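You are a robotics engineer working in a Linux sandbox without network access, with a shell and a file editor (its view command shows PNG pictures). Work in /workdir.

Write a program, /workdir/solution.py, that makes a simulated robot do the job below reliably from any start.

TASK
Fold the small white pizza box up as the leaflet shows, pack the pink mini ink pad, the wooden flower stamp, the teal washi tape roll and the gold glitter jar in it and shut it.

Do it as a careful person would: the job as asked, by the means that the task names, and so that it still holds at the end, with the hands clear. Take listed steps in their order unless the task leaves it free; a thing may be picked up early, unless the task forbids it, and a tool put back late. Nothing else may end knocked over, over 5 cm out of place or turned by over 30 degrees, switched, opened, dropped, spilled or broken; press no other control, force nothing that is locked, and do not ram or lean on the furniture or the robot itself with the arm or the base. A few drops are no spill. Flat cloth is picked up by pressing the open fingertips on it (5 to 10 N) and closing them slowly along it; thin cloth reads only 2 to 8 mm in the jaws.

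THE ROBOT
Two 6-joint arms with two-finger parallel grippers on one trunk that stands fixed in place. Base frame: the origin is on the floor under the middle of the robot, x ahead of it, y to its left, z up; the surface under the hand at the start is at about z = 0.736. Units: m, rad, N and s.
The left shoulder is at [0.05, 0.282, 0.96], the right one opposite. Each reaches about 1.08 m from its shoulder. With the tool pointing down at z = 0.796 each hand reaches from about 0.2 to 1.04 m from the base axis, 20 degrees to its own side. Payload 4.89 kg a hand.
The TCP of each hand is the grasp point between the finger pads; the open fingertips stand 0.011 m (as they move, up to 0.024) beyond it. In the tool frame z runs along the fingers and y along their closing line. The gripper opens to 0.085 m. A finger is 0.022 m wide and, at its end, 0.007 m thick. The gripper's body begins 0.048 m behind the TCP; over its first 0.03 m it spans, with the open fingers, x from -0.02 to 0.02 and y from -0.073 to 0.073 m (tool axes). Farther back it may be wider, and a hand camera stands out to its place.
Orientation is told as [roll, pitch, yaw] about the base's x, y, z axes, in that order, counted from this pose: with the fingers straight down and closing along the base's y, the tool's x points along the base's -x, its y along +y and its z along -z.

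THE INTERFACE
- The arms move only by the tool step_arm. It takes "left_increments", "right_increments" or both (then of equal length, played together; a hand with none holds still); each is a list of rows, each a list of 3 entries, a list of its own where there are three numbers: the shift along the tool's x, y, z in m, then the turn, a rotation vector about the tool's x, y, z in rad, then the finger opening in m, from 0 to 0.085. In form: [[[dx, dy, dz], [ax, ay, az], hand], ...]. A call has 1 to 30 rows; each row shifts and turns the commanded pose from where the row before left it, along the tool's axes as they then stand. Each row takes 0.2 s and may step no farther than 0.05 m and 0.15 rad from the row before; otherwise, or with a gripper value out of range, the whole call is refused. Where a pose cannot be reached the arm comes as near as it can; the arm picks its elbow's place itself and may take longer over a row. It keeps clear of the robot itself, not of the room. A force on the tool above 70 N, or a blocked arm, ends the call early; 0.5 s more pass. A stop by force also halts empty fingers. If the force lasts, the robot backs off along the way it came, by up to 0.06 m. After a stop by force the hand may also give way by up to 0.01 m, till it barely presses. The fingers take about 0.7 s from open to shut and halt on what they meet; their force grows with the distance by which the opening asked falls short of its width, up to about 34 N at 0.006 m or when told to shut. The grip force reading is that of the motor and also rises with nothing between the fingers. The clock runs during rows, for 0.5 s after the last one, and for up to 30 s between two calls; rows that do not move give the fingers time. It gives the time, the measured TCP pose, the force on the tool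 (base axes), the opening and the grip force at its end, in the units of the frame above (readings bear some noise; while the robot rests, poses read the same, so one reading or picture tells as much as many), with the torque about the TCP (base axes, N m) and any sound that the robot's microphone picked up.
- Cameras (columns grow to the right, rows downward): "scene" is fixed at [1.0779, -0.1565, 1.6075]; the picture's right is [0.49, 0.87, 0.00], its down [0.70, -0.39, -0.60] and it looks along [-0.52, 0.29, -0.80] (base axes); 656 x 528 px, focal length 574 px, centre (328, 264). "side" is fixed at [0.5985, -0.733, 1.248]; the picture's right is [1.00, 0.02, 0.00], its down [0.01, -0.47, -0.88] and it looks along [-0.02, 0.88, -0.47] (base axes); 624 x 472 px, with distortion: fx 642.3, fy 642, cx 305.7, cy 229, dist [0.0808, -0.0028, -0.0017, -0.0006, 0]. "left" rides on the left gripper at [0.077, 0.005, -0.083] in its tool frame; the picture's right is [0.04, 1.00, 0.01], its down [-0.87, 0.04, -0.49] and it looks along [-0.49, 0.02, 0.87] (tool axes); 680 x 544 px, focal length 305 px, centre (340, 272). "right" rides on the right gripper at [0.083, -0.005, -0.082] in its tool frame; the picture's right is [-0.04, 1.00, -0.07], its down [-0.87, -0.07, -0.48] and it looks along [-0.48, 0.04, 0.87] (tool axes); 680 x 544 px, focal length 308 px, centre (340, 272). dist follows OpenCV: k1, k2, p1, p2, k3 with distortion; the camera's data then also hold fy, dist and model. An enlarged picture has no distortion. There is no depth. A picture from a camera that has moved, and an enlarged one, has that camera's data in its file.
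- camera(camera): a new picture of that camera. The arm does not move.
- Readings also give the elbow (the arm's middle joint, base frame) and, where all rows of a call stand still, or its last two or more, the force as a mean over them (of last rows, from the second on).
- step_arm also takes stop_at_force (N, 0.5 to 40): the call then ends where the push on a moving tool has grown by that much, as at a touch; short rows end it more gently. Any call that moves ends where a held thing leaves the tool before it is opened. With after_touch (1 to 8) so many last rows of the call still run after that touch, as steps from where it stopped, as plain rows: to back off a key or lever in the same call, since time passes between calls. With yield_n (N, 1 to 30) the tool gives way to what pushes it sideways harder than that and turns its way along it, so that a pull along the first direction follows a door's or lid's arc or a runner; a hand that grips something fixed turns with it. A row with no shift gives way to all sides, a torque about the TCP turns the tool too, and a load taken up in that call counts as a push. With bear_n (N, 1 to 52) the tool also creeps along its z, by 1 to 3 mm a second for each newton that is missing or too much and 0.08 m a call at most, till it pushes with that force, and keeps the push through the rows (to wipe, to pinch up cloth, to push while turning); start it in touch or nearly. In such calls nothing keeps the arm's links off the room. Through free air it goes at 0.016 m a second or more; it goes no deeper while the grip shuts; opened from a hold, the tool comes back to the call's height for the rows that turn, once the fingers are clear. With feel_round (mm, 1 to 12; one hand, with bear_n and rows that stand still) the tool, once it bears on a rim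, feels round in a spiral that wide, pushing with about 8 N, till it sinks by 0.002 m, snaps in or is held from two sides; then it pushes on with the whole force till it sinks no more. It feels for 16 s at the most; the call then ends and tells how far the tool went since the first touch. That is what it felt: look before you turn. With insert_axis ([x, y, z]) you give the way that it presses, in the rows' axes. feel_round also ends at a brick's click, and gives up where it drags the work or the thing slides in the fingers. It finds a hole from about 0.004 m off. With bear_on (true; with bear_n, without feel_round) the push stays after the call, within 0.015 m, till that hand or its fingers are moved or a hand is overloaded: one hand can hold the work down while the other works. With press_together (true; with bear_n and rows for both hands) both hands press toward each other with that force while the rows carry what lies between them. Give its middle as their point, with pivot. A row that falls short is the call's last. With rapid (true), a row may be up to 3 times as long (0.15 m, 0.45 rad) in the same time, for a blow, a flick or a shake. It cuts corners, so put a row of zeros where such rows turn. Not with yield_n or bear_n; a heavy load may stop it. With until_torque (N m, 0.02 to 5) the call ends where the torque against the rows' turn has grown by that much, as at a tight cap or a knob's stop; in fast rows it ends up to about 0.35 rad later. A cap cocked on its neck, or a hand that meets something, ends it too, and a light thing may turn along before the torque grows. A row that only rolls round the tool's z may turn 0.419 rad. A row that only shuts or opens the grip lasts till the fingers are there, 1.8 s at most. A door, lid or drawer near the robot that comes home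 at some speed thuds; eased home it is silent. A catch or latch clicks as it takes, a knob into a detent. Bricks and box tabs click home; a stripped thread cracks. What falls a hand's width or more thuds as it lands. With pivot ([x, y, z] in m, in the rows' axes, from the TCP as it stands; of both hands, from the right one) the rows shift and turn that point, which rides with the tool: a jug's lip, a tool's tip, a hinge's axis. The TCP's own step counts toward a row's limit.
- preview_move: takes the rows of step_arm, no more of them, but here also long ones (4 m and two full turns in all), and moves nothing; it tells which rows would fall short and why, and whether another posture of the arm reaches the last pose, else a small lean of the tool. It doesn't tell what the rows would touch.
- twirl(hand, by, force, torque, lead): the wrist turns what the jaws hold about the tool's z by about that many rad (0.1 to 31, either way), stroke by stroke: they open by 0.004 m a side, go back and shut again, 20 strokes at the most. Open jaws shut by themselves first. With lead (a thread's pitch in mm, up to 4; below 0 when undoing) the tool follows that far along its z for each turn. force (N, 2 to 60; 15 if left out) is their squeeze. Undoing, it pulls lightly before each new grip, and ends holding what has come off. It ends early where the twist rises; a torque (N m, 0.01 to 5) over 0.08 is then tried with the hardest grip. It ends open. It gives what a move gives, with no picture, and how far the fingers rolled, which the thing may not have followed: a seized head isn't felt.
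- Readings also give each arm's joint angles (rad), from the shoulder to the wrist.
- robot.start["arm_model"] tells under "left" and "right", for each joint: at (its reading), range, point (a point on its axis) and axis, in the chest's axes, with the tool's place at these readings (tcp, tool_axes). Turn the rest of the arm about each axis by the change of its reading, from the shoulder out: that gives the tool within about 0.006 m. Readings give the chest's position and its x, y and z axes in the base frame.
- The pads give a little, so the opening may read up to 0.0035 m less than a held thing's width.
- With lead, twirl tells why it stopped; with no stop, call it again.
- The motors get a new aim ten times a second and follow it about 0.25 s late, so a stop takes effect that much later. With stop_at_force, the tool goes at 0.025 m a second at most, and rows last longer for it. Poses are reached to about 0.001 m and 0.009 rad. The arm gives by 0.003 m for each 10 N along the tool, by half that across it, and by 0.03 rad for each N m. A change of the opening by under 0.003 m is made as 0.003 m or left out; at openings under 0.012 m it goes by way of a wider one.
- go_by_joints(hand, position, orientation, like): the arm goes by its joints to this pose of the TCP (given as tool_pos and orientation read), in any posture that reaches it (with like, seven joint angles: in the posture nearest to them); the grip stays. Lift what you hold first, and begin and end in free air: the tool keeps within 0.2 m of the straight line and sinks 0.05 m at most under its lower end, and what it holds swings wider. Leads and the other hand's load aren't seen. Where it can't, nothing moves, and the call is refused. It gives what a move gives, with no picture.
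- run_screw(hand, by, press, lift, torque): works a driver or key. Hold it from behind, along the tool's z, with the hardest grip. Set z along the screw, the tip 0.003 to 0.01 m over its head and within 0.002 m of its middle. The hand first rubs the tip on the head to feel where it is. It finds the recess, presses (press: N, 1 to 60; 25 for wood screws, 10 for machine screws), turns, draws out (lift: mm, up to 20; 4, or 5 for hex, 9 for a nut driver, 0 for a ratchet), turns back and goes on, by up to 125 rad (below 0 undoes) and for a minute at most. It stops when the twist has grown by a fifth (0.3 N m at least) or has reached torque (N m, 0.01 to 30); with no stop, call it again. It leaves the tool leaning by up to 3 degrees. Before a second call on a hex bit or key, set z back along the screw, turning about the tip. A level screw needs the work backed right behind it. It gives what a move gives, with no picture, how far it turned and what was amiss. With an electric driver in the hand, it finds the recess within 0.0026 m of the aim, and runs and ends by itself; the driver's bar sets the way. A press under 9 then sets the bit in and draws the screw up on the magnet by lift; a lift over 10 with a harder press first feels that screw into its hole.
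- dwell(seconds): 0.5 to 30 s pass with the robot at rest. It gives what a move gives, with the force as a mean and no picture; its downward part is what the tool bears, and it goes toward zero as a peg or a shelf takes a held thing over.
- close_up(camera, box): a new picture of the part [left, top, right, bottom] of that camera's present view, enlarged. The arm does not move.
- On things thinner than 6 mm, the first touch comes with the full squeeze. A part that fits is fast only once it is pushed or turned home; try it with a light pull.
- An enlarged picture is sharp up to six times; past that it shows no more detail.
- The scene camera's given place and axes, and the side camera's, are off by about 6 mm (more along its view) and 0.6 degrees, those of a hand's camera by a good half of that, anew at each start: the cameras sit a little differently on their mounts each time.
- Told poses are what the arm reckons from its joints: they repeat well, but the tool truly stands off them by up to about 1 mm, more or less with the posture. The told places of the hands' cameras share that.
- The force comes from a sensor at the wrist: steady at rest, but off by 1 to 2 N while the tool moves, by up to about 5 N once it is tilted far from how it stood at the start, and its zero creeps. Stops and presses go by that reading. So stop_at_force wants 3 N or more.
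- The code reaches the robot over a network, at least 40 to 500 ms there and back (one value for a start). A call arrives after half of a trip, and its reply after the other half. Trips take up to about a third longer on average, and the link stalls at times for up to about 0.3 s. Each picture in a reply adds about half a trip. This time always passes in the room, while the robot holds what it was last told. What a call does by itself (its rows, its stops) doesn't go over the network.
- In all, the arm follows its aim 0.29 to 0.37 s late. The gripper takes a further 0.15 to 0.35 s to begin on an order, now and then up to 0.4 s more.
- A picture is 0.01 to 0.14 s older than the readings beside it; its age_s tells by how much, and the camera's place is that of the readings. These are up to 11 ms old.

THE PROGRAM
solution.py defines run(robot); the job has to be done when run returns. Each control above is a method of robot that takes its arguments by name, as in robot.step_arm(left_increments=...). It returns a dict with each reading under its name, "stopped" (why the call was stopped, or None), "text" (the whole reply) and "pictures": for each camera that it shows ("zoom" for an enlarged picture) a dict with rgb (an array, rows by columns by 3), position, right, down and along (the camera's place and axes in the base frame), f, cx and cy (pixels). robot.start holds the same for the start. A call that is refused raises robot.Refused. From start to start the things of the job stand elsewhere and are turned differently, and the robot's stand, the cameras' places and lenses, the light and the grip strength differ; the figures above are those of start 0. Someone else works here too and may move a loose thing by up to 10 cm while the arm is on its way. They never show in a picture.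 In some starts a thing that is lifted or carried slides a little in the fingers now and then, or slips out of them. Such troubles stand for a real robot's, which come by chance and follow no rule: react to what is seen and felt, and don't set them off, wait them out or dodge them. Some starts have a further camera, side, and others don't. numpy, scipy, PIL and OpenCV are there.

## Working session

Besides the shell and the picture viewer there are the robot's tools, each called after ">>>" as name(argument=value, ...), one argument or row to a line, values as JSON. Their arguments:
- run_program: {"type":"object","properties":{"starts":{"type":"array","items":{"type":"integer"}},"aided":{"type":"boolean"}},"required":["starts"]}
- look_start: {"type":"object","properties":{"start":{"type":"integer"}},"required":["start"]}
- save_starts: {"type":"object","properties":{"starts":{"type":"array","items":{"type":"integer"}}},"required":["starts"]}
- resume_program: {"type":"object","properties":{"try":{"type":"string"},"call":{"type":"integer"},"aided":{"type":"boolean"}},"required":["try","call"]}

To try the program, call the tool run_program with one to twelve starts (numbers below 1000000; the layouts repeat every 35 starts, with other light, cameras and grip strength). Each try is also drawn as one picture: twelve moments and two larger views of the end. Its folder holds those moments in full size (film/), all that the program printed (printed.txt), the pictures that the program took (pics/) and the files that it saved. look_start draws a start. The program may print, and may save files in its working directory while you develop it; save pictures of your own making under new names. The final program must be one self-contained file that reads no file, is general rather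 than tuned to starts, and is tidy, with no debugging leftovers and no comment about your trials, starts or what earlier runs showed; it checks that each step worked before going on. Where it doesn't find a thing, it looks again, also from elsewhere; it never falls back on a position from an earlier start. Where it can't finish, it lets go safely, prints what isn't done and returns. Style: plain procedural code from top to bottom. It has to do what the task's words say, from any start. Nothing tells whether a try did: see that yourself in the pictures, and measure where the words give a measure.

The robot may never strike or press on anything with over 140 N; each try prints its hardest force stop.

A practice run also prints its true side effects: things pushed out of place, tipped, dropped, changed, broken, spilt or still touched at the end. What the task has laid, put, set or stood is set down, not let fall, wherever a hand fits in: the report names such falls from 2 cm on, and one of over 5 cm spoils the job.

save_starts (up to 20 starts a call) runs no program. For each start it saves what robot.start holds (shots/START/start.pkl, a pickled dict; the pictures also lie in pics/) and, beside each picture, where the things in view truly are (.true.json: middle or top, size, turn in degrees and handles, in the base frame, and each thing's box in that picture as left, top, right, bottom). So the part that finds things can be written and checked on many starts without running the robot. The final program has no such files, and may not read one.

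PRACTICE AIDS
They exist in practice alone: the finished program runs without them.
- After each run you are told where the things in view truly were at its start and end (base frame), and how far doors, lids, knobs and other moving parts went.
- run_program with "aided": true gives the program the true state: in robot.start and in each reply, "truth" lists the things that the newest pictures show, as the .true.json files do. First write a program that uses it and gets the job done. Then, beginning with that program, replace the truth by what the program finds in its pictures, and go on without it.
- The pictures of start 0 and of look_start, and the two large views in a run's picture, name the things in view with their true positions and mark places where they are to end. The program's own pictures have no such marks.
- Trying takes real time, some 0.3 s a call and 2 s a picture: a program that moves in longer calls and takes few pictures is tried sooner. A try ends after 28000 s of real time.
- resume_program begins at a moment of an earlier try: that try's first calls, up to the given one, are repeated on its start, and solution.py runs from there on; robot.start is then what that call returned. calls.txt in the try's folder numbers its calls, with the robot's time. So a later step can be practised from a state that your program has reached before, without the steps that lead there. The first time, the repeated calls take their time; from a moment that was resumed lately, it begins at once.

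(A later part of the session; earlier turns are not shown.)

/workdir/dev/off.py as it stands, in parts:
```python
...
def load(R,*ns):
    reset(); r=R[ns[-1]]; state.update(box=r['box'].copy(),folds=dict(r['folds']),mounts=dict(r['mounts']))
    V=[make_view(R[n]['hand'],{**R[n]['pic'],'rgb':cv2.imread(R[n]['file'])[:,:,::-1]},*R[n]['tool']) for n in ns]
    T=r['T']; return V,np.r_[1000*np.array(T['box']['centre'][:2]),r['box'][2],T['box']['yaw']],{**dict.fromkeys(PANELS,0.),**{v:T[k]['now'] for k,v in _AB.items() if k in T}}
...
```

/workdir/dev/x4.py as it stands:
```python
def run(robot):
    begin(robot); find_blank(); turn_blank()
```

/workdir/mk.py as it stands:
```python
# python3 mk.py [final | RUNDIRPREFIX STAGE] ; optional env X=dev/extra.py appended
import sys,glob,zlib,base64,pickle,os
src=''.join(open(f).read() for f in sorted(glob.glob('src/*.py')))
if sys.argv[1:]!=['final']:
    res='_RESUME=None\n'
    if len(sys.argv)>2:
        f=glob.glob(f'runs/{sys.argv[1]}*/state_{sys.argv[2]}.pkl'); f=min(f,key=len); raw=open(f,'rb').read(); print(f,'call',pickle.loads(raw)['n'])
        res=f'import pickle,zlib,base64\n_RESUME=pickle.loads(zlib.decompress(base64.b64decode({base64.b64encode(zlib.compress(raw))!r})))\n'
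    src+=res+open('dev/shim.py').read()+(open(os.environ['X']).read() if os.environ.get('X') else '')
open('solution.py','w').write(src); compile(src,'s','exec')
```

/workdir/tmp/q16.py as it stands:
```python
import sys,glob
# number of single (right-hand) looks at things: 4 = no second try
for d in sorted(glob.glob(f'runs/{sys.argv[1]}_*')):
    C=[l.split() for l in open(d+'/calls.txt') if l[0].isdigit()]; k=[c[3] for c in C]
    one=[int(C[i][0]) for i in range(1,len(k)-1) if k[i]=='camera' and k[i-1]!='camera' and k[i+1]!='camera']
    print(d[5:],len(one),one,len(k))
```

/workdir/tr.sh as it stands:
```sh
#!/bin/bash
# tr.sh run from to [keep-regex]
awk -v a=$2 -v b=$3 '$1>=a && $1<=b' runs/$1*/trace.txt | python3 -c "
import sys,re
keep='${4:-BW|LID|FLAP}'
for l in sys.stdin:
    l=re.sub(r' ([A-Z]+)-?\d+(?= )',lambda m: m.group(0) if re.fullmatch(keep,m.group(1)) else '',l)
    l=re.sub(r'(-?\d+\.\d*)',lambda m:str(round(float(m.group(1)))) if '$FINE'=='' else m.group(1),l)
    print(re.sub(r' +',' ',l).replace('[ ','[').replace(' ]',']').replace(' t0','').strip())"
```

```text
truly, at the start (base frame, m): small white pizza box middle [0.662, 0.162, 0.732], turned -12.0 degrees; pink mini ink pad middle [0.77, -0.196, 0.75], turned -15.0 degrees; small white pizza box inside top [0.662, 0.163, 0.733], turned -12.0 degrees; wooden flower stamp middle [0.743, -0.122, 0.752], turned -123.0 degrees; teal washi tape roll middle [0.857, -0.147, 0.748], turned -11.0 degrees; gold glitter jar middle [0.823, -0.101, 0.753], turned -62.0 degrees; small white pizza box left side middle [0.568, 0.182, 0.732], turned to 0.0 degrees (shut 90.0, open 0.0); small white pizza box left front ear middle [0.547, 0.081, 0.732], turned to -0.0 degrees (shut 90.0, open 0.0);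 small white pizza box left back ear middle [0.589, 0.28, 0.732], turned to 0.0 degrees (shut 90.0, open 0.0); small goods board middle [0.788, -0.145, 0.734], turned 111.0 degrees; small white pizza box front wall middle [0.641, 0.063, 0.732], turned to -0.0 degrees (shut 90.0, open 0.0); small white pizza box wall top middle [0.636, 0.04, 0.732], turned to 0.0 degrees (shut 90.0, open 0.0); small white pizza box back wall middle [0.683, 0.261, 0.732], turned to -0.0 degrees (shut 90.0, open 0.0); small white pizza box inner wall middle [0.632, 0.018, 0.732], turned to 0.0 degrees (shut 90.0, open 0.0); small white pizza box right side middle [0.756, 0.142, 0.732], turned to 0.0 degrees (shut 90.0, open 0.0); small white pizza box left lid wing middle [0.618, 0.375, 0.732], turned to 0.0 degrees (shut 90.0, open 0.0)
truly, at the end (base frame, m): small white pizza box middle [0.588, 0.164, 0.732], turned -86.0 degrees; pink mini ink pad middle [0.62, 0.195, 0.744], turned -85.0 degrees; small white pizza box inside top [0.589, 0.164, 0.733], turned -86.0 degrees; wooden flower stamp middle [0.551, 0.199, 0.747], turned -85.0 degrees; teal washi tape roll middle [0.558, 0.129, 0.743], turned -86.0 degrees; gold glitter jar middle [0.625, 0.127, 0.748], turned -17.0 degrees; small white pizza box left lid wing middle [0.585, 0.235, 0.755], turned to 94.5 degrees (shut 90.0, open 0.0); small white pizza box right lid wing middle [0.596, 0.093, 0.755], turned to 94.3 degrees (shut 90.0, open 0.0); small white pizza box left side middle [0.582, 0.24, 0.751], turned to 88.9 degrees (shut 90.0, open 0.0); small white pizza box right side middle [0.593, 0.087, 0.751], turned to 88.9 degrees (shut 90.0, open 0.0); small white pizza box lid middle [0.593, 0.164, 0.77], turned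 to 91.6 degrees (shut 90.0, open 0.0); small white pizza box left back ear middle [0.661, 0.224, 0.751], turned to 89.4 degrees (shut 90.0, open 0.0); small white pizza box right back ear middle [0.67, 0.115, 0.751], turned to 89.4 degrees (shut 90.0, open 0.0); small white pizza box wall top middle [0.509, 0.158, 0.771], turned to 80.9 degrees (shut 90.0, open 0.0); small white pizza box left front ear middle [0.505, 0.21, 0.752], turned to 89.5 degrees (shut 90.0, open 0.0); small white pizza box right front ear middle [0.513, 0.105, 0.752], turned to 89.5 degrees (shut 90.0, open 0.0)
truly, parts that move: small white pizza box left side turns from 90 (shut) to 0 (open) degrees: 0 at the start, 0 to 144.3 on the way, 88.9 at the end; small white pizza box left front ear turns from 90 (shut) to 0 (open) degrees: -0 at the start, -23.8 to 152.1 on the way, 89.5 at the end; small white pizza box left back ear turns from 90 (shut) to 0 (open) degrees: 0 at the start, -23.8 to 152.8 on the way, 89.4 at the end; small white pizza box front wall turns from 90 (shut) to 0 (open) degrees: -0 at the start, -0 to 91.4 on the way, 89.3 at the end; small white pizza box wall top turns from 90 (shut) to 0 (open) degrees: 0 at the start, -1.2 to 97.9 on the way, 80.9 at the end; small white pizza box back wall turns from 90 (shut) to 0 (open) degrees: -0 at the start, -0.4 to 90.6 on the way, 89 at the end; small white pizza box inner wall turns from 90 (shut) to 0 (open) degrees: 0 at the start, -2 to 110.2 on the way, 98 at the end; small white pizza box right side turns from 90 (shut) to 0 (open) degrees: 0 at the start, 0 to 142.5 on the way, 88.9 at the end
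The box is folded, packed and shut.

start 160: the program ran to its end; ended at 1176 s after 480 calls; force stops 0; side effects: none; picture: runs/073_start160/film.png
truly, at the start (base frame, m): small white pizza box middle [0.438, 0.025, 0.75], turned -24.0 degrees; pink mini ink pad middle [0.455, -0.19, 0.767], turned -132.0 degrees; small white pizza box inside top [0.439, 0.027, 0.752], turned -24.0 degrees; wooden flower stamp middle [0.504, -0.289, 0.768], turned -41.0 degrees; teal washi tape roll middle [0.382, -0.281, 0.766], turned 10.0 degrees; gold glitter jar middle [0.427, -0.344, 0.77], turned -56.0 degrees; small white pizza box right back ear middle [0.567, 0.077, 0.75], turned to 0.0 degrees (shut 90.0, open 0.0); flowered tea towel middle [0.592, -0.595, 0.77], its own corners [[0.586, -0.445, 0.75], [0.647, -0.576, 0.751], [0.529, -0.671, 0.75], [0.611, -0.594, 0.813]], 22% lying open; small white pizza box right side middle [0.526, -0.014, 0.75], turned to 0.0 degrees (shut 90.0, open 0.0); small white pizza box right lid wing middle [0.6, 0.172, 0.75], turned to 0.0 degrees (shut 90.0, open 0.0); pizza box leaflet middle [0.915, -0.011, 0.882], turned -93.0 degrees; small white pizza box back wall middle [0.48, 0.117, 0.75], turned to -0.0 degrees (shut 90.0, open 0.0); small white pizza box right front ear middle [0.484, -0.108, 0.75], turned to -0.0 degrees (shut 90.0, open 0.0); small white pizza box lid middle [0.519, 0.205, 0.75], turned to 0.0 degrees (shut 90.0, open 0.0); small goods board middle [0.456, -0.273, 0.753], turned -51.0 degrees; small white pizza box front wall middle [0.397, -0.067, 0.75], turned to -0.0 degrees (shut 90.0, open 0.0)
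truly, at the end (base frame, m): small white pizza box middle [0.445, 0.026, 0.75], turned -90.0 degrees; pink mini ink pad middle [0.479, 0.055, 0.763], turned 179.0 degrees; small white pizza box inside top [0.446, 0.026, 0.752], turned -90.0 degrees; wooden flower stamp middle [0.412, 0.062, 0.764], turned 90.0 degrees; teal washi tape roll middle [0.414, -0.007, 0.762], turned -40.0 degrees; gold glitter jar middle [0.48, -0.014, 0.765], turned -15.0 degrees; small white pizza box left lid wing middle [0.449, 0.096, 0.772], turned to 96.5 degrees (shut 90.0, open 0.0); small white pizza box right lid wing middle [0.45, -0.045, 0.772], turned to 96.1 degrees (shut 90.0, open 0.0); small white pizza box left side middle [0.444, 0.102, 0.77], turned to 89.3 degrees (shut 90.0, open 0.0); small white pizza box right side middle [0.445, -0.051, 0.77], turned to 89.3 degrees (shut 90.0, open 0.0); small white pizza box lid middle [0.451, 0.026, 0.787], turned to 94.1 degrees (shut 90.0, open 0.0); small white pizza box left back ear middle [0.522, 0.081, 0.77], turned to 90.8 degrees (shut 90.0, open 0.0); small white pizza box right back ear middle [0.523, -0.028, 0.77], turned to 90.8 degrees (shut 90.0, open 0.0); small white pizza box wall top middle [0.366, 0.025, 0.79], turned to 76.4 degrees (shut 90.0, open 0.0); small white pizza box right front ear middle [0.367, -0.028, 0.77], turned to 89.5 degrees (shut 90.0, open 0.0); small white pizza box left front ear middle [0.366, 0.077, 0.77], turned to 89.5 degrees (shut 90.0, open 0.0)
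truly, parts that move: small white pizza box right back ear turns from 90 (shut) to 0 (open) degrees: 0 at the start, -23.4 to 155.1 on the way, 90.8 at the end; small white pizza box right side turns from 90 (shut) to 0 (open) degrees: 0 at the start, 0 to 144.2 on the way, 89.3 at the end; small white pizza box right lid wing turns from 90 (shut) to 0 (open) degrees: 0 at the start, 0 to 160.7 on the way, 96.1 at the end; small white pizza box back wall turns from 90 (shut) to 0 (open) degrees: -0 at the start, -0.8 to 90.6 on the way, 87.8 at the end; small white pizza box right front ear turns from 90 (shut) to 0 (open) degrees: -0 at the start, -23.4 to 153.9 on the way, 89.5 at the end; small white pizza box lid turns from 90 (shut) to 0 (open) degrees: 0 at the start, -0.1 to 94.1 on the way, 94.1 at the end; small white pizza box front wall turns from 90 (shut) to 0 (open) degrees: -0 at the start, -0.1 to 90.9 on the way, 89.4 at the end; small white pizza box lid flap turns from 90 (shut) to 0 (open) degrees: 0 at the start, 0 to 111.7 on the way, 85.7 at the end
The box is folded, packed and shut.

start 161: the program ran to its end; ended at 1333 s after 489 calls; force stops 0; side effects: none; picture: runs/073_start161/film.png
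truly, at the start (base frame, m): small white pizza box middle [0.569, 0.075, 0.75], turned 2.0 degrees; pink mini ink pad middle [0.549, -0.164, 0.766], turned -162.0 degrees; small white pizza box inside top [0.569, 0.077, 0.751], turned 2.0 degrees; wooden flower stamp middle [0.535, -0.256, 0.768], turned -3.0 degrees; teal washi tape roll middle [0.435, -0.2, 0.766], turned 131.0 degrees; gold glitter jar middle [0.458, -0.295, 0.77], turned -2.0 degrees; small white pizza box left side middle [0.473, 0.072, 0.75], turned to 0.0 degrees (shut 90.0, open 0.0); small white pizza box back wall middle [0.566, 0.176, 0.75], turned to -0.0 degrees (shut 90.0, open 0.0); small white pizza box right side middle [0.665, 0.078, 0.75], turned to 0.0 degrees (shut 90.0, open 0.0); small white pizza box front wall middle [0.572, -0.026, 0.75], turned to -0.0 degrees (shut 90.0, open 0.0); small white pizza box left back ear middle [0.47, 0.173, 0.75], turned to 0.0 degrees (shut 90.0, open 0.0); small white pizza box wall top middle [0.572, -0.049, 0.75], turned to 0.0 degrees (shut 90.0, open 0.0); small white pizza box right back ear middle [0.662, 0.178, 0.75], turned to 0.0 degrees (shut 90.0, open 0.0); small white pizza box left front ear middle [0.476, -0.03, 0.75], turned to -0.0 degrees (shut 90.0, open 0.0); small white pizza box right front ear middle [0.668, -0.025, 0.75], turned to -0.0 degrees (shut 90.0, open 0.0); small white pizza box inner wall middle [0.573, -0.072, 0.75], turned to 0.0 degrees (shut 90.0, open 0.0)
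truly, at the end (base frame, m): small white pizza box middle [0.528, 0.086, 0.75], turned -85.0 degrees; pink mini ink pad middle [0.558, 0.119, 0.761], turned -175.0 degrees; small white pizza box inside top [0.53, 0.087, 0.751], turned -85.0 degrees; wooden flower stamp middle [0.493, 0.121, 0.764], turned 95.0 degrees; teal washi tape roll middle [0.501, 0.053, 0.761], turned 86.0 degrees; gold glitter jar middle [0.567, 0.047, 0.765], turned 43.0 degrees; small white pizza box right lid wing middle [0.538, 0.016, 0.772], turned to 95.0 degrees (shut 90.0, open 0.0); small white pizza box left lid wing middle [0.527, 0.157, 0.772], turned to 95.6 degrees (shut 90.0, open 0.0); small white pizza box right side middle [0.534, 0.01, 0.769], turned to 89.2 degrees (shut 90.0, open 0.0); small white pizza box left side middle [0.522, 0.163, 0.769], turned to 89.2 degrees (shut 90.0, open 0.0); small white pizza box lid middle [0.535, 0.087, 0.787], turned to 94.1 degrees (shut 90.0, open 0.0); small white pizza box left back ear middle [0.601, 0.147, 0.769], turned to 89.8 degrees (shut 90.0, open 0.0); small white pizza box right back ear middle [0.611, 0.039, 0.769], turned to 89.9 degrees (shut 90.0, open 0.0); small white pizza box wall top middle [0.45, 0.08, 0.79], turned to 76.6 degrees (shut 90.0, open 0.0); small white pizza box right front ear middle [0.454, 0.027, 0.77], turned to 89.5 degrees (shut 90.0, open 0.0); small white pizza box left front ear middle [0.445, 0.132, 0.77], turned to 89.5 degrees (shut 90.0, open 0.0)
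truly, parts that move: small white pizza box left side turns from 90 (shut) to 0 (open) degrees: 0 at the start, 0 to 143.4 on the way, 89.2 at the end; small white pizza box back wall turns from 90 (shut) to 0 (open) degrees: -0 at the start, -0.6 to 90.6 on the way, 87.5 at the end; small white pizza box right side turns from 90 (shut) to 0 (open) degrees: 0 at the start, 0 to 144.2 on the way, 89.2 at the end; small white pizza box front wall turns from 90 (shut) to 0 (open) degrees: -0 at the start, -0.1 to 90.7 on the way, 89.4 at the end; small white pizza box left back ear turns from 90 (shut) to 0 (open) degrees: 0 at the start, -21.3 to 154.8 on the way, 89.8 at the end; small white pizza box wall top turns from 90 (shut) to 0 (open) degrees: 0 at the start, -0.1 to 79.2 on the way, 76.6 at the end; small white pizza box right back ear turns from 90 (shut) to 0 (open) degrees: 0 at the start, -23.5 to 156.3 on the way, 89.9 at the end; small white pizza box left front ear turns from 90 (shut) to 0 (open) degrees: -0 at the start, -21.4 to 152.9 on the way, 89.5 at the end
The box is folded, packed and shut.

start 162: the program ran to its end; ended at 1240 s after 483 calls; force stops 0; side effects: none; picture: runs/073_start162/film.png
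truly, at the start (base frame, m): small white pizza box middle [0.645, 0.168, 0.749], turned 57.0 degrees; pink mini ink pad middle [0.557, -0.166, 0.766], turned -176.0 degrees; small white pizza box inside top [0.644, 0.169, 0.75], turned 57.0 degrees; wooden flower stamp middle [0.492, -0.156, 0.769], turned -90.0 degrees; teal washi tape roll middle [0.593, -0.082, 0.765], turned 54.0 degrees; gold glitter jar middle [0.508, -0.08, 0.77], turned 126.0 degrees; small white pizza box right back ear middle [0.612, 0.303, 0.749], turned to 0.0 degrees (shut 90.0, open 0.0); small white pizza box back wall middle [0.56, 0.222, 0.749], turned to -0.0 degrees (shut 90.0, open 0.0); small white pizza box right lid wing middle [0.524, 0.349, 0.749], turned to 0.0 degrees (shut 90.0, open 0.0); small white pizza box right side middle [0.697, 0.249, 0.749], turned to 0.0 degrees (shut 90.0, open 0.0); small white pizza box lid middle [0.479, 0.274, 0.749], turned to 0.0 degrees (shut 90.0, open 0.0); small goods board middle [0.536, -0.124, 0.752], turned 159.0 degrees; small white pizza box left back ear middle [0.509, 0.141, 0.749], turned to 0.0 degrees (shut 90.0, open 0.0); small white pizza box left lid wing middle [0.43, 0.203, 0.749], turned to 0.0 degrees (shut 90.0, open 0.0); small white pizza box left side middle [0.593, 0.087, 0.749], turned to 0.0 degrees (shut 90.0, open 0.0); small white pizza box lid flap middle [0.402, 0.324, 0.749], turned to 0.0 degrees (shut 90.0, open 0.0)
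truly, at the end (base frame, m): small white pizza box middle [0.596, 0.172, 0.749], turned -81.0 degrees; pink mini ink pad middle [0.625, 0.206, 0.761], turned -172.0 degrees; small white pizza box inside top [0.597, 0.173, 0.75], turned -81.0 degrees; wooden flower stamp middle [0.558, 0.203, 0.763], turned -81.0 degrees; teal washi tape roll middle [0.572, 0.137, 0.76], turned 13.0 degrees; gold glitter jar middle [0.637, 0.139, 0.765], turned 174.0 degrees; small white pizza box right lid wing middle [0.611, 0.103, 0.772], turned to 93.7 degrees (shut 90.0, open 0.0); small white pizza box left lid wing middle [0.589, 0.243, 0.772], turned to 95.4 degrees (shut 90.0, open 0.0); small white pizza box right side middle [0.608, 0.097, 0.769], turned to 89.1 degrees (shut 90.0, open 0.0); small white pizza box left side middle [0.584, 0.248, 0.769], turned to 89.1 degrees (shut 90.0, open 0.0); small white pizza box lid middle [0.602, 0.173, 0.786], turned to 93.6 degrees (shut 90.0, open 0.0); small white pizza box left back ear middle [0.664, 0.238, 0.769], turned to 90.6 degrees (shut 90.0, open 0.0); small white pizza box right back ear middle [0.681, 0.131, 0.769], turned to 90.6 degrees (shut 90.0, open 0.0); small white pizza box wall top middle [0.518, 0.16, 0.789], turned to 77.7 degrees (shut 90.0, open 0.0); small white pizza box right front ear middle [0.526, 0.108, 0.769], turned to 89.5 degrees (shut 90.0, open 0.0); small white pizza box left front ear middle [0.51, 0.212, 0.769], turned to 89.5 degrees (shut 90.0, open 0.0)
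truly, parts that move: small white pizza box right back ear turns from 90 (shut) to 0 (open) degrees: 0 at the start, -14.4 to 154.8 on the way, 90.6 at the end; small white pizza box back wall turns from 90 (shut) to 0 (open) degrees: -0 at the start, -0.6 to 90.6 on the way, 87.5 at the end; small white pizza box right lid wing turns from 90 (shut) to 0 (open) degrees: 0 at the start, 0 to 157 on the way, 93.7 at the end; small white pizza box right side turns from 90 (shut) to 0 (open) degrees: 0 at the start, 0 to 141.1 on the way, 89.1 at the end; small white pizza box lid turns from 90 (shut) to 0 (open) degrees: 0 at the start, -0.1 to 93.6 on the way, 93.6 at the end; small white pizza box left back ear turns from 90 (shut) to 0 (open) degrees: 0 at the start, -22.4 to 151.8 on the way, 90.6 at the end; small white pizza box left lid wing turns from 90 (shut) to 0 (open) degrees: 0 at the start, 0 to 159.9 on the way, 95.4 at the end; small white pizza box left side turns from 90 (shut) to 0 (open) degrees: 0 at the start, 0 to 143.8 on the way, 89.1 at the end
The box is folded, packed and shut.

start 163: the program ran to its end; ended at 1128 s after 446 calls; force stops 0; side effects: none; picture: runs/073_start163/film.png
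truly, at the start (base frame, m): small white pizza box middle [0.422, 0.167, 0.734], turned -101.0 degrees; pink mini ink pad middle [0.378, -0.154, 0.75], turned -89.0 degrees; small white pizza box inside top [0.424, 0.167, 0.736], turned -101.0 degrees; wooden flower stamp middle [0.375, -0.07, 0.753], turned -75.0 degrees; teal washi tape roll middle [0.459, -0.143, 0.75], turned -177.0 degrees; gold glitter jar middle [0.431, -0.066, 0.753], turned 64.0 degrees; small white pizza box left lid wing middle [0.635, 0.213, 0.734], turned to 0.0 degrees (shut 90.0, open 0.0); small white pizza box left back ear middle [0.54, 0.241, 0.734], turned to 0.0 degrees (shut 90.0, open 0.0); small white pizza box lid middle [0.616, 0.128, 0.734], turned to 0.0 degrees (shut 90.0, open 0.0); small white pizza box back wall middle [0.522, 0.147, 0.734], turned to -0.0 degrees (shut 90.0, open 0.0); small white pizza box lid flap middle [0.706, 0.11, 0.734], turned to 0.0 degrees (shut 90.0, open 0.0); small white pizza box left side middle [0.441, 0.261, 0.734], turned to 0.0 degrees (shut 90.0, open 0.0); small white pizza box right lid wing middle [0.601, 0.043, 0.734], turned to 0.0 degrees (shut 90.0, open 0.0); pizza box leaflet middle [0.886, 0.14, 0.866], turned -105.0 degrees; small white pizza box right back ear middle [0.502, 0.053, 0.734], turned to 0.0 degrees (shut 90.0, open 0.0); flowered tea towel middle [0.556, -0.515, 0.754], its own corners [[0.551, -0.365, 0.734], [0.611, -0.498, 0.735], [0.493, -0.591, 0.734], [0.575, -0.515, 0.797]], 22% lying open
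truly, at the end (base frame, m): small white pizza box middle [0.442, 0.156, 0.734], turned -89.0 degrees; pink mini ink pad middle [0.476, 0.185, 0.746], turned -179.0 degrees; small white pizza box inside top [0.444, 0.156, 0.736], turned -89.0 degrees; wooden flower stamp middle [0.411, 0.191, 0.749], turned -89.0 degrees; teal washi tape roll middle [0.413, 0.123, 0.745], turned 134.0 degrees; gold glitter jar middle [0.479, 0.117, 0.749], turned 105.0 degrees; small white pizza box right lid wing middle [0.448, 0.086, 0.757], turned to 95.9 degrees (shut 90.0, open 0.0); small white pizza box left lid wing middle [0.445, 0.226, 0.757], turned to 97.1 degrees (shut 90.0, open 0.0); small white pizza box right side middle [0.444, 0.079, 0.754], turned to 89.1 degrees (shut 90.0, open 0.0); small white pizza box left side middle [0.441, 0.233, 0.754], turned to 89.1 degrees (shut 90.0, open 0.0); small white pizza box lid middle [0.449, 0.156, 0.771], turned to 93.6 degrees (shut 90.0, open 0.0); small white pizza box right back ear middle [0.522, 0.104, 0.754], turned to 89.3 degrees (shut 90.0, open 0.0); small white pizza box left back ear middle [0.52, 0.213, 0.754], turned to 89.3 degrees (shut 90.0, open 0.0); small white pizza box wall top middle [0.364, 0.154, 0.774], turned to 80.2 degrees (shut 90.0, open 0.0); small white pizza box left front ear middle [0.363, 0.207, 0.754], turned to 89.5 degrees (shut 90.0, open 0.0); small white pizza box right front ear middle [0.365, 0.102, 0.754], turned to 89.5 degrees (shut 90.0, open 0.0)
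truly, parts that move: small white pizza box left lid wing turns from 90 (shut) to 0 (open) degrees: 0 at the start, 0 to 162.5 on the way, 97.1 at the end; small white pizza box left back ear turns from 90 (shut) to 0 (open) degrees: 0 at the start, -26.5 to 153.2 on the way, 89.3 at the end; small white pizza box lid turns from 90 (shut) to 0 (open) degrees: 0 at the start, 0 to 93.6 on the way, 93.6 at the end; small white pizza box back wall turns from 90 (shut) to 0 (open) degrees: -0 at the start, -0.9 to 90.6 on the way, 87.9 at the end; small white pizza box lid flap turns from 90 (shut) to 0 (open) degrees: 0 at the start, 0 to 112 on the way, 86.1 at the end; small white pizza box left side turns from 90 (shut) to 0 (open) degrees: 0 at the start, 0 to 145.3 on the way, 89.1 at the end; small white pizza box right lid wing turns from 90 (shut) to 0 (open) degrees: 0 at the start, 0 to 160.4 on the way, 95.9 at the end; small white pizza box right back ear turns from 90 (shut) to 0 (open) degrees: 0 at the start, -22.3 to 155.8 on the way, 89.3 at the end
The box is folded, packed and shut.

start 164: the program ran to its end; ended at 1180 s after 450 calls; force stops 0; side effects: none; picture: runs/073_start164/film.png
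truly, at the start (base frame, m): small white pizza box middle [0.532, 0.011, 0.735], turned -118.0 degrees; pink mini ink pad middle [0.413, -0.135, 0.752], turned -174.0 degrees; small white pizza box inside top [0.534, 0.01, 0.736], turned -118.0 degrees; wooden flower stamp middle [0.498, -0.163, 0.754], turned 38.0 degrees; teal washi tape roll middle [0.381, -0.212, 0.751], turned -18.0 degrees; gold glitter jar middle [0.471, -0.253, 0.755], turned 73.0 degrees; small goods board middle [0.441, -0.189, 0.737], turned -8.0 degrees; small white pizza box left side middle [0.578, 0.096, 0.735], turned to 0.0 degrees (shut 90.0, open 0.0); small white pizza box left back ear middle [0.666, 0.048, 0.735], turned to 0.0 degrees (shut 90.0, open 0.0); flowered tea towel middle [0.646, -0.608, 0.755], its own corners [[0.642, -0.458, 0.734], [0.701, -0.59, 0.736], [0.583, -0.684, 0.735], [0.666, -0.608, 0.797]], 22% lying open; small white pizza box left front ear middle [0.488, 0.144, 0.735], turned to 0.0 degrees (shut 90.0, open 0.0); small white pizza box back wall middle [0.621, -0.037, 0.735], turned to -0.0 degrees (shut 90.0, open 0.0); small white pizza box front wall middle [0.443, 0.059, 0.735], turned to -0.0 degrees (shut 90.0, open 0.0); small white pizza box wall top middle [0.423, 0.07, 0.735], turned to 0.0 degrees (shut 90.0, open 0.0); small white pizza box left lid wing middle [0.749, -0.008, 0.735], turned to 0.0 degrees (shut 90.0, open 0.0); small white pizza box right back ear middle [0.575, -0.121, 0.735], turned to 0.0 degrees (shut 90.0, open 0.0)
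truly, at the end (base frame, m): small white pizza box middle [0.536, 0.039, 0.735], turned -90.0 degrees; pink mini ink pad middle [0.572, 0.068, 0.747], turned -179.0 degrees; small white pizza box inside top [0.538, 0.039, 0.736], turned -90.0 degrees; wooden flower stamp middle [0.505, 0.076, 0.75], turned 90.0 degrees; teal washi tape roll middle [0.506, 0.008, 0.747], turned -73.0 degrees; gold glitter jar middle [0.573, -0.002, 0.751], turned 113.0 degrees; small white pizza box left lid wing middle [0.54, 0.11, 0.758], turned to 96.9 degrees (shut 90.0, open 0.0); small white pizza box right lid wing middle [0.54, -0.031, 0.758], turned to 94.7 degrees (shut 90.0, open 0.0); small white pizza box left side middle [0.536, 0.116, 0.754], turned to 89.0 degrees (shut 90.0, open 0.0); small white pizza box right side middle [0.536, -0.037, 0.754], turned to 89.0 degrees (shut 90.0, open 0.0); small white pizza box lid middle [0.542, 0.039, 0.773], turned to 92.7 degrees (shut 90.0, open 0.0); small white pizza box left back ear middle [0.615, 0.094, 0.755], turned to 89.3 degrees (shut 90.0, open 0.0); small white pizza box right back ear middle [0.614, -0.015, 0.755], turned to 89.3 degrees (shut 90.0, open 0.0); small white pizza box wall top middle [0.458, 0.04, 0.775], turned to 77.4 degrees (shut 90.0, open 0.0); small white pizza box right front ear middle [0.457, -0.013, 0.755], turned to 89.5 degrees (shut 90.0, open 0.0); small white pizza box left front ear middle [0.458, 0.092, 0.755], turned to 89.5 degrees (shut 90.0, open 0.0)
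truly, parts that move: small white pizza box left side turns from 90 (shut) to 0 (open) degrees: 0 at the start, 0 to 144.9 on the way, 89 at the end; small white pizza box left back ear turns from 90 (shut) to 0 (open) degrees: 0 at the start, -25.3 to 154.2 on the way, 89.3 at the end; small white pizza box left front ear turns from 90 (shut) to 0 (open) degrees: 0 at the start, -25.3 to 153.1 on the way, 89.5 at the end; small white pizza box back wall turns from 90 (shut) to 0 (open) degrees: -0 at the start, -0.8 to 90.6 on the way, 88.3 at the end; small white pizza box front wall turns from 90 (shut) to 0 (open) degrees: -0 at the start, -0.1 to 90.8 on the way, 89.4 at the end; small white pizza box wall top turns from 90 (shut) to 0 (open) degrees: 0 at the start, -0.1 to 80.1 on the way, 77.4 at the end; small white pizza box left lid wing turns from 90 (shut) to 0 (open) degrees: 0 at the start, 0 to 162 on the way, 96.9 at the end; small white pizza box right back ear turns from 90 (shut) to 0 (open) degrees: 0 at the start, -20.9 to 155.9 on the way, 89.3 at the end
The box is folded, packed and shut.

start 165: the program ran to its end; ended at 1203 s after 471 calls; force stops 0; side effects: none; picture: runs/073_start165/film.png
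truly, at the start (base frame, m): small white pizza box middle [0.556, 0.129, 0.751], turned 3.0 degrees; pink mini ink pad middle [0.6, -0.202, 0.769], turned -57.0 degrees; small white pizza box inside top [0.556, 0.131, 0.752], turned 3.0 degrees; wooden flower stamp middle [0.516, -0.243, 0.77], turned 176.0 degrees; teal washi tape roll middle [0.535, -0.107, 0.768], turned -103.0 degrees; gold glitter jar middle [0.465, -0.138, 0.772], turned -119.0 degrees; small white pizza box back wall middle [0.552, 0.23, 0.751], turned to -0.0 degrees (shut 90.0, open 0.0); small white pizza box left back ear middle [0.456, 0.225, 0.751], turned to 0.0 degrees (shut 90.0, open 0.0); small white pizza box left side middle [0.46, 0.125, 0.751], turned to 0.0 degrees (shut 90.0, open 0.0); small white pizza box right back ear middle [0.647, 0.234, 0.751], turned to 0.0 degrees (shut 90.0, open 0.0); small white pizza box lid middle [0.547, 0.326, 0.751], turned to 0.0 degrees (shut 90.0, open 0.0); small white pizza box right side middle [0.652, 0.134, 0.751], turned to 0.0 degrees (shut 90.0, open 0.0); small white pizza box left lid wing middle [0.46, 0.325, 0.751], turned to 0.0 degrees (shut 90.0, open 0.0); small white pizza box front wall middle [0.561, 0.028, 0.751], turned to -0.0 degrees (shut 90.0, open 0.0); small white pizza box right lid wing middle [0.634, 0.333, 0.751], turned to 0.0 degrees (shut 90.0, open 0.0); small white pizza box left front ear middle [0.465, 0.023, 0.751], turned to -0.0 degrees (shut 90.0, open 0.0)
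truly, at the end (base frame, m): small white pizza box middle [0.549, 0.132, 0.751], turned -85.0 degrees; pink mini ink pad middle [0.579, 0.165, 0.764], turned -86.0 degrees; small white pizza box inside top [0.551, 0.132, 0.752], turned -85.0 degrees; wooden flower stamp middle [0.513, 0.165, 0.764], turned -85.0 degrees; teal washi tape roll middle [0.515, 0.102, 0.763], turned -149.0 degrees; gold glitter jar middle [0.589, 0.094, 0.766], turned -73.0 degrees; small white pizza box right lid wing middle [0.559, 0.063, 0.774], turned to 97.8 degrees (shut 90.0, open 0.0); small white pizza box right side middle [0.556, 0.056, 0.771], turned to 89.0 degrees (shut 90.0, open 0.0); small white pizza box left lid wing middle [0.546, 0.202, 0.774], turned to 96.6 degrees (shut 90.0, open 0.0); small white pizza box left side middle [0.542, 0.209, 0.771], turned to 89.0 degrees (shut 90.0, open 0.0); small white pizza box lid middle [0.555, 0.133, 0.789], turned to 92.5 degrees (shut 90.0, open 0.0); small white pizza box right back ear middle [0.632, 0.085, 0.771], turned to 90.9 degrees (shut 90.0, open 0.0); small white pizza box left back ear middle [0.621, 0.194, 0.771], turned to 90.9 degrees (shut 90.0, open 0.0); small white pizza box wall top middle [0.471, 0.125, 0.791], turned to 77.1 degrees (shut 90.0, open 0.0); small white pizza box right front ear middle [0.476, 0.072, 0.771], turned to 89.5 degrees (shut 90.0, open 0.0); small white pizza box left front ear middle [0.466, 0.177, 0.771], turned to 89.5 degrees (shut 90.0, open 0.0)
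truly, parts that move: small white pizza box back wall turns from 90 (shut) to 0 (open) degrees: -0 at the start, -0.7 to 90.6 on the way, 88.3 at the end; small white pizza box left back ear turns from 90 (shut) to 0 (open) degrees: 0 at the start, -23.2 to 155.5 on the way, 90.9 at the end; small white pizza box left side turns from 90 (shut) to 0 (open) degrees: 0 at the start, 0 to 144.1 on the way, 89 at the end; small white pizza box right back ear turns from 90 (shut) to 0 (open) degrees: 0 at the start, -22.2 to 154.7 on the way, 90.9 at the end; small white pizza box lid turns from 90 (shut) to 0 (open) degrees: 0 at the start, 0 to 92.5 on the way, 92.5 at the end; small white pizza box right side turns from 90 (shut) to 0 (open) degrees: 0 at the start, 0 to 143.7 on the way, 89 at the end; small white pizza box left lid wing turns from 90 (shut) to 0 (open) degrees: 0 at the start, 0 to 161.7 on the way, 96.6 at the end; small white pizza box front wall turns from 90 (shut) to 0 (open) degrees: -0 at the start, -0.1 to 90.8 on the way, 89.4 at the end
The box is folded, packed and shut.
```

```bash
cd /workdir && cp solution.py tmp/final_070.py && python3 tmp/q16.py 073; X=dev/x4.py python3 mk.py
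```

```text
073_start154 6 [373, 393, 412, 425, 429, 449] 492
073_start155 4 [390, 411, 430, 451] 503
073_start156 4 [356, 375, 395, 415] 457
073_start157 0 [] 256
073_start158 4 [351, 372, 392, 411] 454
073_start159 6 [391, 408, 412, 431, 450, 470] 513
073_start160 4 [377, 397, 417, 437] 480
073_start161 6 [368, 387, 403, 407, 426, 447] 489
073_start162 4 [381, 402, 421, 441] 483
073_start163 4 [345, 364, 383, 402] 446
073_start164 5 [333, 354, 370, 389, 408] 450
073_start165 6 [356, 375, 394, 406, 410, 429] 471
```

>>> run_program(
  starts=[157],
  aided=true,
)

```text
start 157: the program ran to its end; ended at 79 s after 39 calls; force stops 0; side effects: none; picture: runs/074_start157/film.png
truly, at the start (base frame, m): small white pizza box middle [0.531, 0.182, 0.739], turned -62.0 degrees; pink mini ink pad middle [0.563, -0.159, 0.755], turned -22.0 degrees; small white pizza box inside top [0.533, 0.182, 0.74], turned -62.0 degrees; wooden flower stamp middle [0.481, -0.114, 0.756], turned -25.0 degrees; teal washi tape roll middle [0.591, -0.105, 0.754], turned -162.0 degrees; gold glitter jar middle [0.544, -0.03, 0.758], turned 174.0 degrees; small white pizza box back wall middle [0.62, 0.23, 0.739], turned to -0.0 degrees (shut 90.0, open 0.0); small white pizza box lid middle [0.705, 0.276, 0.739], turned to 0.0 degrees (shut 90.0, open 0.0); small white pizza box right back ear middle [0.665, 0.145, 0.739], turned to 0.0 degrees (shut 90.0, open 0.0); small white pizza box right lid wing middle [0.748, 0.201, 0.739], turned to 0.0 degrees (shut 90.0, open 0.0); small white pizza box left back ear middle [0.574, 0.314, 0.739], turned to 0.0 degrees (shut 90.0, open 0.0); small white pizza box left lid wing middle [0.666, 0.353, 0.739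], turned to 0.0 degrees (shut 90.0, open 0.0); small white pizza box right side middle [0.577, 0.097, 0.739], turned to 0.0 degrees (shut 90.0, open 0.0); small white pizza box lid flap middle [0.785, 0.319, 0.739], turned to 0.0 degrees (shut 90.0, open 0.0); small white pizza box left side middle [0.485, 0.266, 0.739], turned to 0.0 degrees (shut 90.0, open 0.0); pizza box leaflet middle [0.93, 0.27, 0.87], turned -81.0 degrees
truly, at the end (base frame, m): small white pizza box middle [0.507, 0.176, 0.739], turned -80.0 degrees; pink mini ink pad middle [0.563, -0.159, 0.755], turned -22.0 degrees; small white pizza box inside top [0.509, 0.177, 0.74], turned -80.0 degrees; wooden flower stamp middle [0.481, -0.114, 0.756], turned -25.0 degrees; teal washi tape roll middle [0.591, -0.105, 0.754], turned -162.0 degrees; gold glitter jar middle [0.544, -0.03, 0.758], turned 174.0 degrees; small white pizza box right side middle [0.523, 0.082, 0.739], turned to 0.0 degrees (shut 90.0, open 0.0); small white pizza box left side middle [0.491, 0.271, 0.739], turned to 0.0 degrees (shut 90.0, open 0.0); small white pizza box left back ear middle [0.59, 0.288, 0.739], turned to 0.0 degrees (shut 90.0, open 0.0); small white pizza box right back ear middle [0.622, 0.099, 0.739], turned to 0.0 degrees (shut 90.0, open 0.0); small white pizza box back wall middle [0.607, 0.194, 0.739], turned to -0.0 degrees (shut 90.0, open 0.0); small white pizza box right front ear middle [0.422, 0.065, 0.739], turned to 0.0 degrees (shut 90.0, open 0.0); small white pizza box left front ear middle [0.39, 0.254, 0.739], turned to 0.0 degrees (shut 90.0, open 0.0); small white pizza box front wall middle [0.407, 0.159, 0.739], turned to 0.0 degrees (shut 90.0, open 0.0); small white pizza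 box left lid wing middle [0.689, 0.296, 0.739], turned to 0.0 degrees (shut 90.0, open 0.0); small white pizza box right lid wing middle [0.719, 0.125, 0.739], turned to 0.0 degrees (shut 90.0, open 0.0)
truly, parts that move: small white pizza box back wall turns from 90 (shut) to 0 (open) degrees: -0 at the start, -0 to -0 on the way, -0 at the end; small white pizza box lid turns from 90 (shut) to 0 (open) degrees: 0 at the start, 0 to 0 on the way, 0 at the end; small white pizza box right back ear turns from 90 (shut) to 0 (open) degrees: 0 at the start, 0 to 0 on the way, 0 at the end; small white pizza box right lid wing turns from 90 (shut) to 0 (open) degrees: 0 at the start, 0 to 0 on the way, 0 at the end; small white pizza box left back ear turns from 90 (shut) to 0 (open) degrees: 0 at the start, 0 to 0 on the way, 0 at the end; small white pizza box left lid wing turns from 90 (shut) to 0 (open) degrees: 0 at the start, 0 to 0 on the way, 0 at the end; small white pizza box right side turns from 90 (shut) to 0 (open) degrees: 0 at the start, 0 to 0 on the way, 0 at the end; small white pizza box lid flap turns from 90 (shut) to 0 (open) degrees: 0 at the start, 0 to 0 on the way, 0 at the end
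```

```bash
cd /workdir && cp tmp/final_070.py solution.py; cut -c1-130 runs/074_start157/log.txt; ./tr.sh 074_start157 13 40 | cut -c1-110; for d in 073_start157 074_start157; do python3 - $d <<'E'
import sys
C=[l.split() for l in open(f'/workdir/runs/{sys.argv[1]}/calls.txt') if l[0].isdigit()][:110]
print(' '.join(f"{c[3][0]}{float(c[1])-float(p[1]):.1f}" if c[3]!='camera' else f'C{c[0]}' for p,c in zip([[0,0]]+C,C)))
E
done; ls runs/073_start157/pics | grep png | head -14 | tr '\n' ' '; for d in 073 074; do for f in $(ls runs/${d}_start157/pics/*.json | sed -n 10,14p); do python3 -c "
import json,sys; j=json.load(open('$f')); print('$f'[5:],j['position'])"; done; done
```

```text
[0 0s] == stage 1 find_blank () [  0.   0. 740. -90.]
[13 15s] search_box (array([529.9, 186.5, 733.7, -61.5]), np.float64(0.93276362404404))
[25 50s] == stage 2 turn_blank () [531.1 183.1 736.9 -61.5]
[25 50s] best_pose [507.1 183.1 736.9 -82. ]
[39 78s] look d [-0.2 -5.4  1.8] q0.93 |  true [ 1.7 -0.2  2.1] y-80 t0
14 l[4 29 311] F[-1 1 -1] g0 r[409 -259 300] F[0 0 0] g85 true [0 -1 2] y-62
15 l[9 26 22] F[-1 1 -1] g0 r[409 -258 300] F[0 0 0] g85 true [0 -1 2] y-62
16 l[9 26 19] F[-1 1 0] g0 true [0 -1 2] y-62
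17 l[10 26 16] F[0 1 -1] g0 true [0 -1 2] y-62
18 l[9 26 13] F[-1 1 -1] g0 true [0 -1 2] y-62
19 l[9 27 10] F[-1 1 -1] g0 true [0 -1 2] y-62
20 l[9 26 8] F[0 0 2] g0 true [0 -1 2] y-62
21 l[10 26 8] F[-2 -1 10] g0 true [0 -1 2] y-62
22 l[-84 36 174] F[-1 1 -1] g85 r[90 25 186] F[0 -1 -1] g85 true [0 -1 2] y-62
23 true [0 -1 2] y-62
26 l[-127 99 90] F[-1 0 0] g85 r[108 87 91] F[-1 0 0] g85 true [1 -1 2] y-62
27 l[-126 99 10] F[-1 0 0] g85 r[108 87 10] F[0 0 0] g85 true [1 -1 2] y-62
28 l[-126 99 5] F[0 0 0] g85 true [1 -1 2] y-62
29 l[-126 99 4] F[-1 0 2] g85 true [1 -1 2] y-62
30 r[108 87 4] F[0 0 1] g85 true [1 -1 2] y-62
31 r[108 87 4] F[0 0 1] g85 true [1 -1 2] y-62
32 r[108 87 4] F[0 -1 2] g85 true [1 -1 2] y-62
33 l[-86 104 4] F[-2 -1 1] g85 r[130 26 4] F[-1 2 5] g85 true [-5 -24 2] y-80
34 l[-120 94 9] F[0 0 0] g85 r[123 96 8] F[0 0 0] g85 true [7 -1 2] y-80
35 l[-89 31 185] F[-2 0 -1] g85 r[90 30 185] F[0 -1 0] g85 true [7 -1 2] y-80
36 l[-90 30 186] F[-2 1 -1] g85 r[90 30 185] F[0 -1 -1] g85 true [7 -1 2] y-80
37 true [7 -1 2] y-80
s2.6 d1.3 C3 C4 s2.9 d1.3 C7 C8 s2.9 d1.3 C11 C12 s10.5 s12.2 s1.1 s1.2 s4.3 s1.1 d1.4 C20 C21 s6.1 s4.2 s1.3 s1.2 s1.1 s1.1 s1.4 s1.1 s1.2 s1.1 s4.1 s1.3 s3.4 s1.1 d1.3 C37 C38 s5.8 s4.3 s1.3 s1.1 s1.2 s1.1 s1.3 s1.2 s1.1 s1.1 s4.1 s1.4 s3.3 s1.2 d1.2 C54 C55 s5.8 s4.2 s1.4 s1.1 s1.2 s1.1 s1.4 s1.1 s1.1 s1.2 s4.0 s1.4 s3.3 s1.2 d1.3 C71 C72 s5.8 s4.1 s1.4 s1.1 s1.1 s1.2 s1.3 s1.2 s1.1 s1.1 s4.1 s1.4 s3.3 s1.2 d1.3 C88 C89 s5.8 s4.2 s1.3 s1.1 s1.2 s1.1 s1.3 s1.2 s1.1 s1.2 s4.0 s1.4 s3.3 d1.3 C104 C105 s5.7 s4.2 s1.4 s1.1 s1.2
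s2.6 s1.2 d1.3 C4 C5 s2.9 d1.4 C8 C9 s2.9 d1.3 C12 C13 s9.9 s12.1 s1.2 s1.1 s1.1 s1.2 s1.1 s1.2 s4.3 d1.3 C24 C25 s5.6 s4.1 s1.4 s1.1 s1.3 s1.2 s1.1 s4.3 s1.3 s3.4 s1.1 d1.3 C38 C39
000_left.png 000_right.png 000_scene.png 000_side.png 003_left.png 004_right.png 008_left.png 009_right.png 013_left.png 014_right.png 025_left.png 026_right.png 047_left.png 048_right.png 073_start157/pics/014_right.json [0.6721, -0.2537, 1.1258]
073_start157/pics/025_left.json [0.4736, 0.3763, 0.9789]
073_start157/pics/026_right.json [0.6478, 0.0112, 0.9773]
073_start157/pics/047_left.json [0.5026, 0.3984, 0.9784]
073_start157/pics/048_right.json [0.5633, -0.0018, 0.9782]
074_start157/pics/015_right.json [0.6721, -0.2534, 1.1259]
074_start157/pics/031_left.json [0.4743, 0.3758, 0.9687]
074_start157/pics/032_right.json [0.6488, 0.0112, 0.9681]
074_start157/pics/049_left.json [0.5091, 0.383, 0.969]
074_start157/pics/050_right.json [0.569, -0.0183, 0.9669]
```

```bash
cd /workdir; python3 - <<'E'
import glob,re,numpy as np
out=[];air=[]
for d in sorted(glob.glob('runs/05[1-8]_*')+glob.glob('runs/06[056]_*')+glob.glob('runs/074_*')):
    try: L=open(d+'/trace.txt').read().split('\n')[:30]
    except: continue
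    R=[]
    for l in L:
        m=re.match(r'(\d+) l\[(.*?)\] F\[(.*?)\] g(\S+)',l)
        if m and float(m.group(4))<3 and float(m.group(2).split()[2])<60: R.append([float(m.group(2).split()[2]),float(m.group(3).split()[2])])
        elif R: break
    if len(R)>2: R=np.array(R); out.append((round(R[-1,1]-R[0,1],1),len(R)-1,d[5:])); air+=list(R[1:-3,1]-R[0,1])
out.sort(); print(len(out),[(float(a),b,c) for a,b,c in out[:8]],out[-1]); print('air',np.percentile(air,[0,50,99,100]))
E
python3 - <<'E'
C=[l.split() for l in open('/workdir/runs/073_start159/calls.txt') if l[0].isdigit()]
k=[i for i,c in enumerate(C) if c[3]=='camera' and C[i-1][3]!='camera']
print([(int(C[i][0])) for i in k])
C=[l.split() for l in open('/workdir/runs/073_start160/calls.txt') if l[0].isdigit()]
print([int(c[0]) for i,c in enumerate(C) if c[3]=='camera' and C[i-1][3]!='camera'])
E
python3 an.py 066_start111 | cut -c1-400
```

```text
55 [(2.1, 5, '054_start62'), (2.1, 5, '057_start89'), (2.2, 5, '051_start40'), (2.3, 5, '052_start79'), (2.4, 5, '056_start62'), (2.4, 5, '058_start90'), (2.6, 5, '057_start84'), (2.9, 5, '052_start62')] (np.float64(15.0), 6, '057_start87')
air [-1.4    0.     0.962  1.4  ]
[3, 7, 11, 23, 37, 52, 69, 83, 99, 113, 134, 155, 175, 202, 235, 245, 264, 268, 284, 298, 314, 328, 345, 359, 366, 371, 375, 379, 385, 391, 402, 408, 412, 425, 431, 444, 450, 464, 470, 484, 508]
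[3, 7, 12, 24, 37, 48, 61, 77, 92, 108, 122, 143, 165, 181, 197, 229, 248, 252, 268, 282, 299, 313, 328, 342, 350, 355, 359, 364, 370, 377, 391, 397, 411, 417, 431, 437, 451, 475]
066_start111 Fmax36@142 8:fold_fron looks3 [179 stopped in row 2 (left hand): the force on the tool passe [184 moved[-12, -18, -2]; 9:make_room looks1; 17:shut_box h40.5
```

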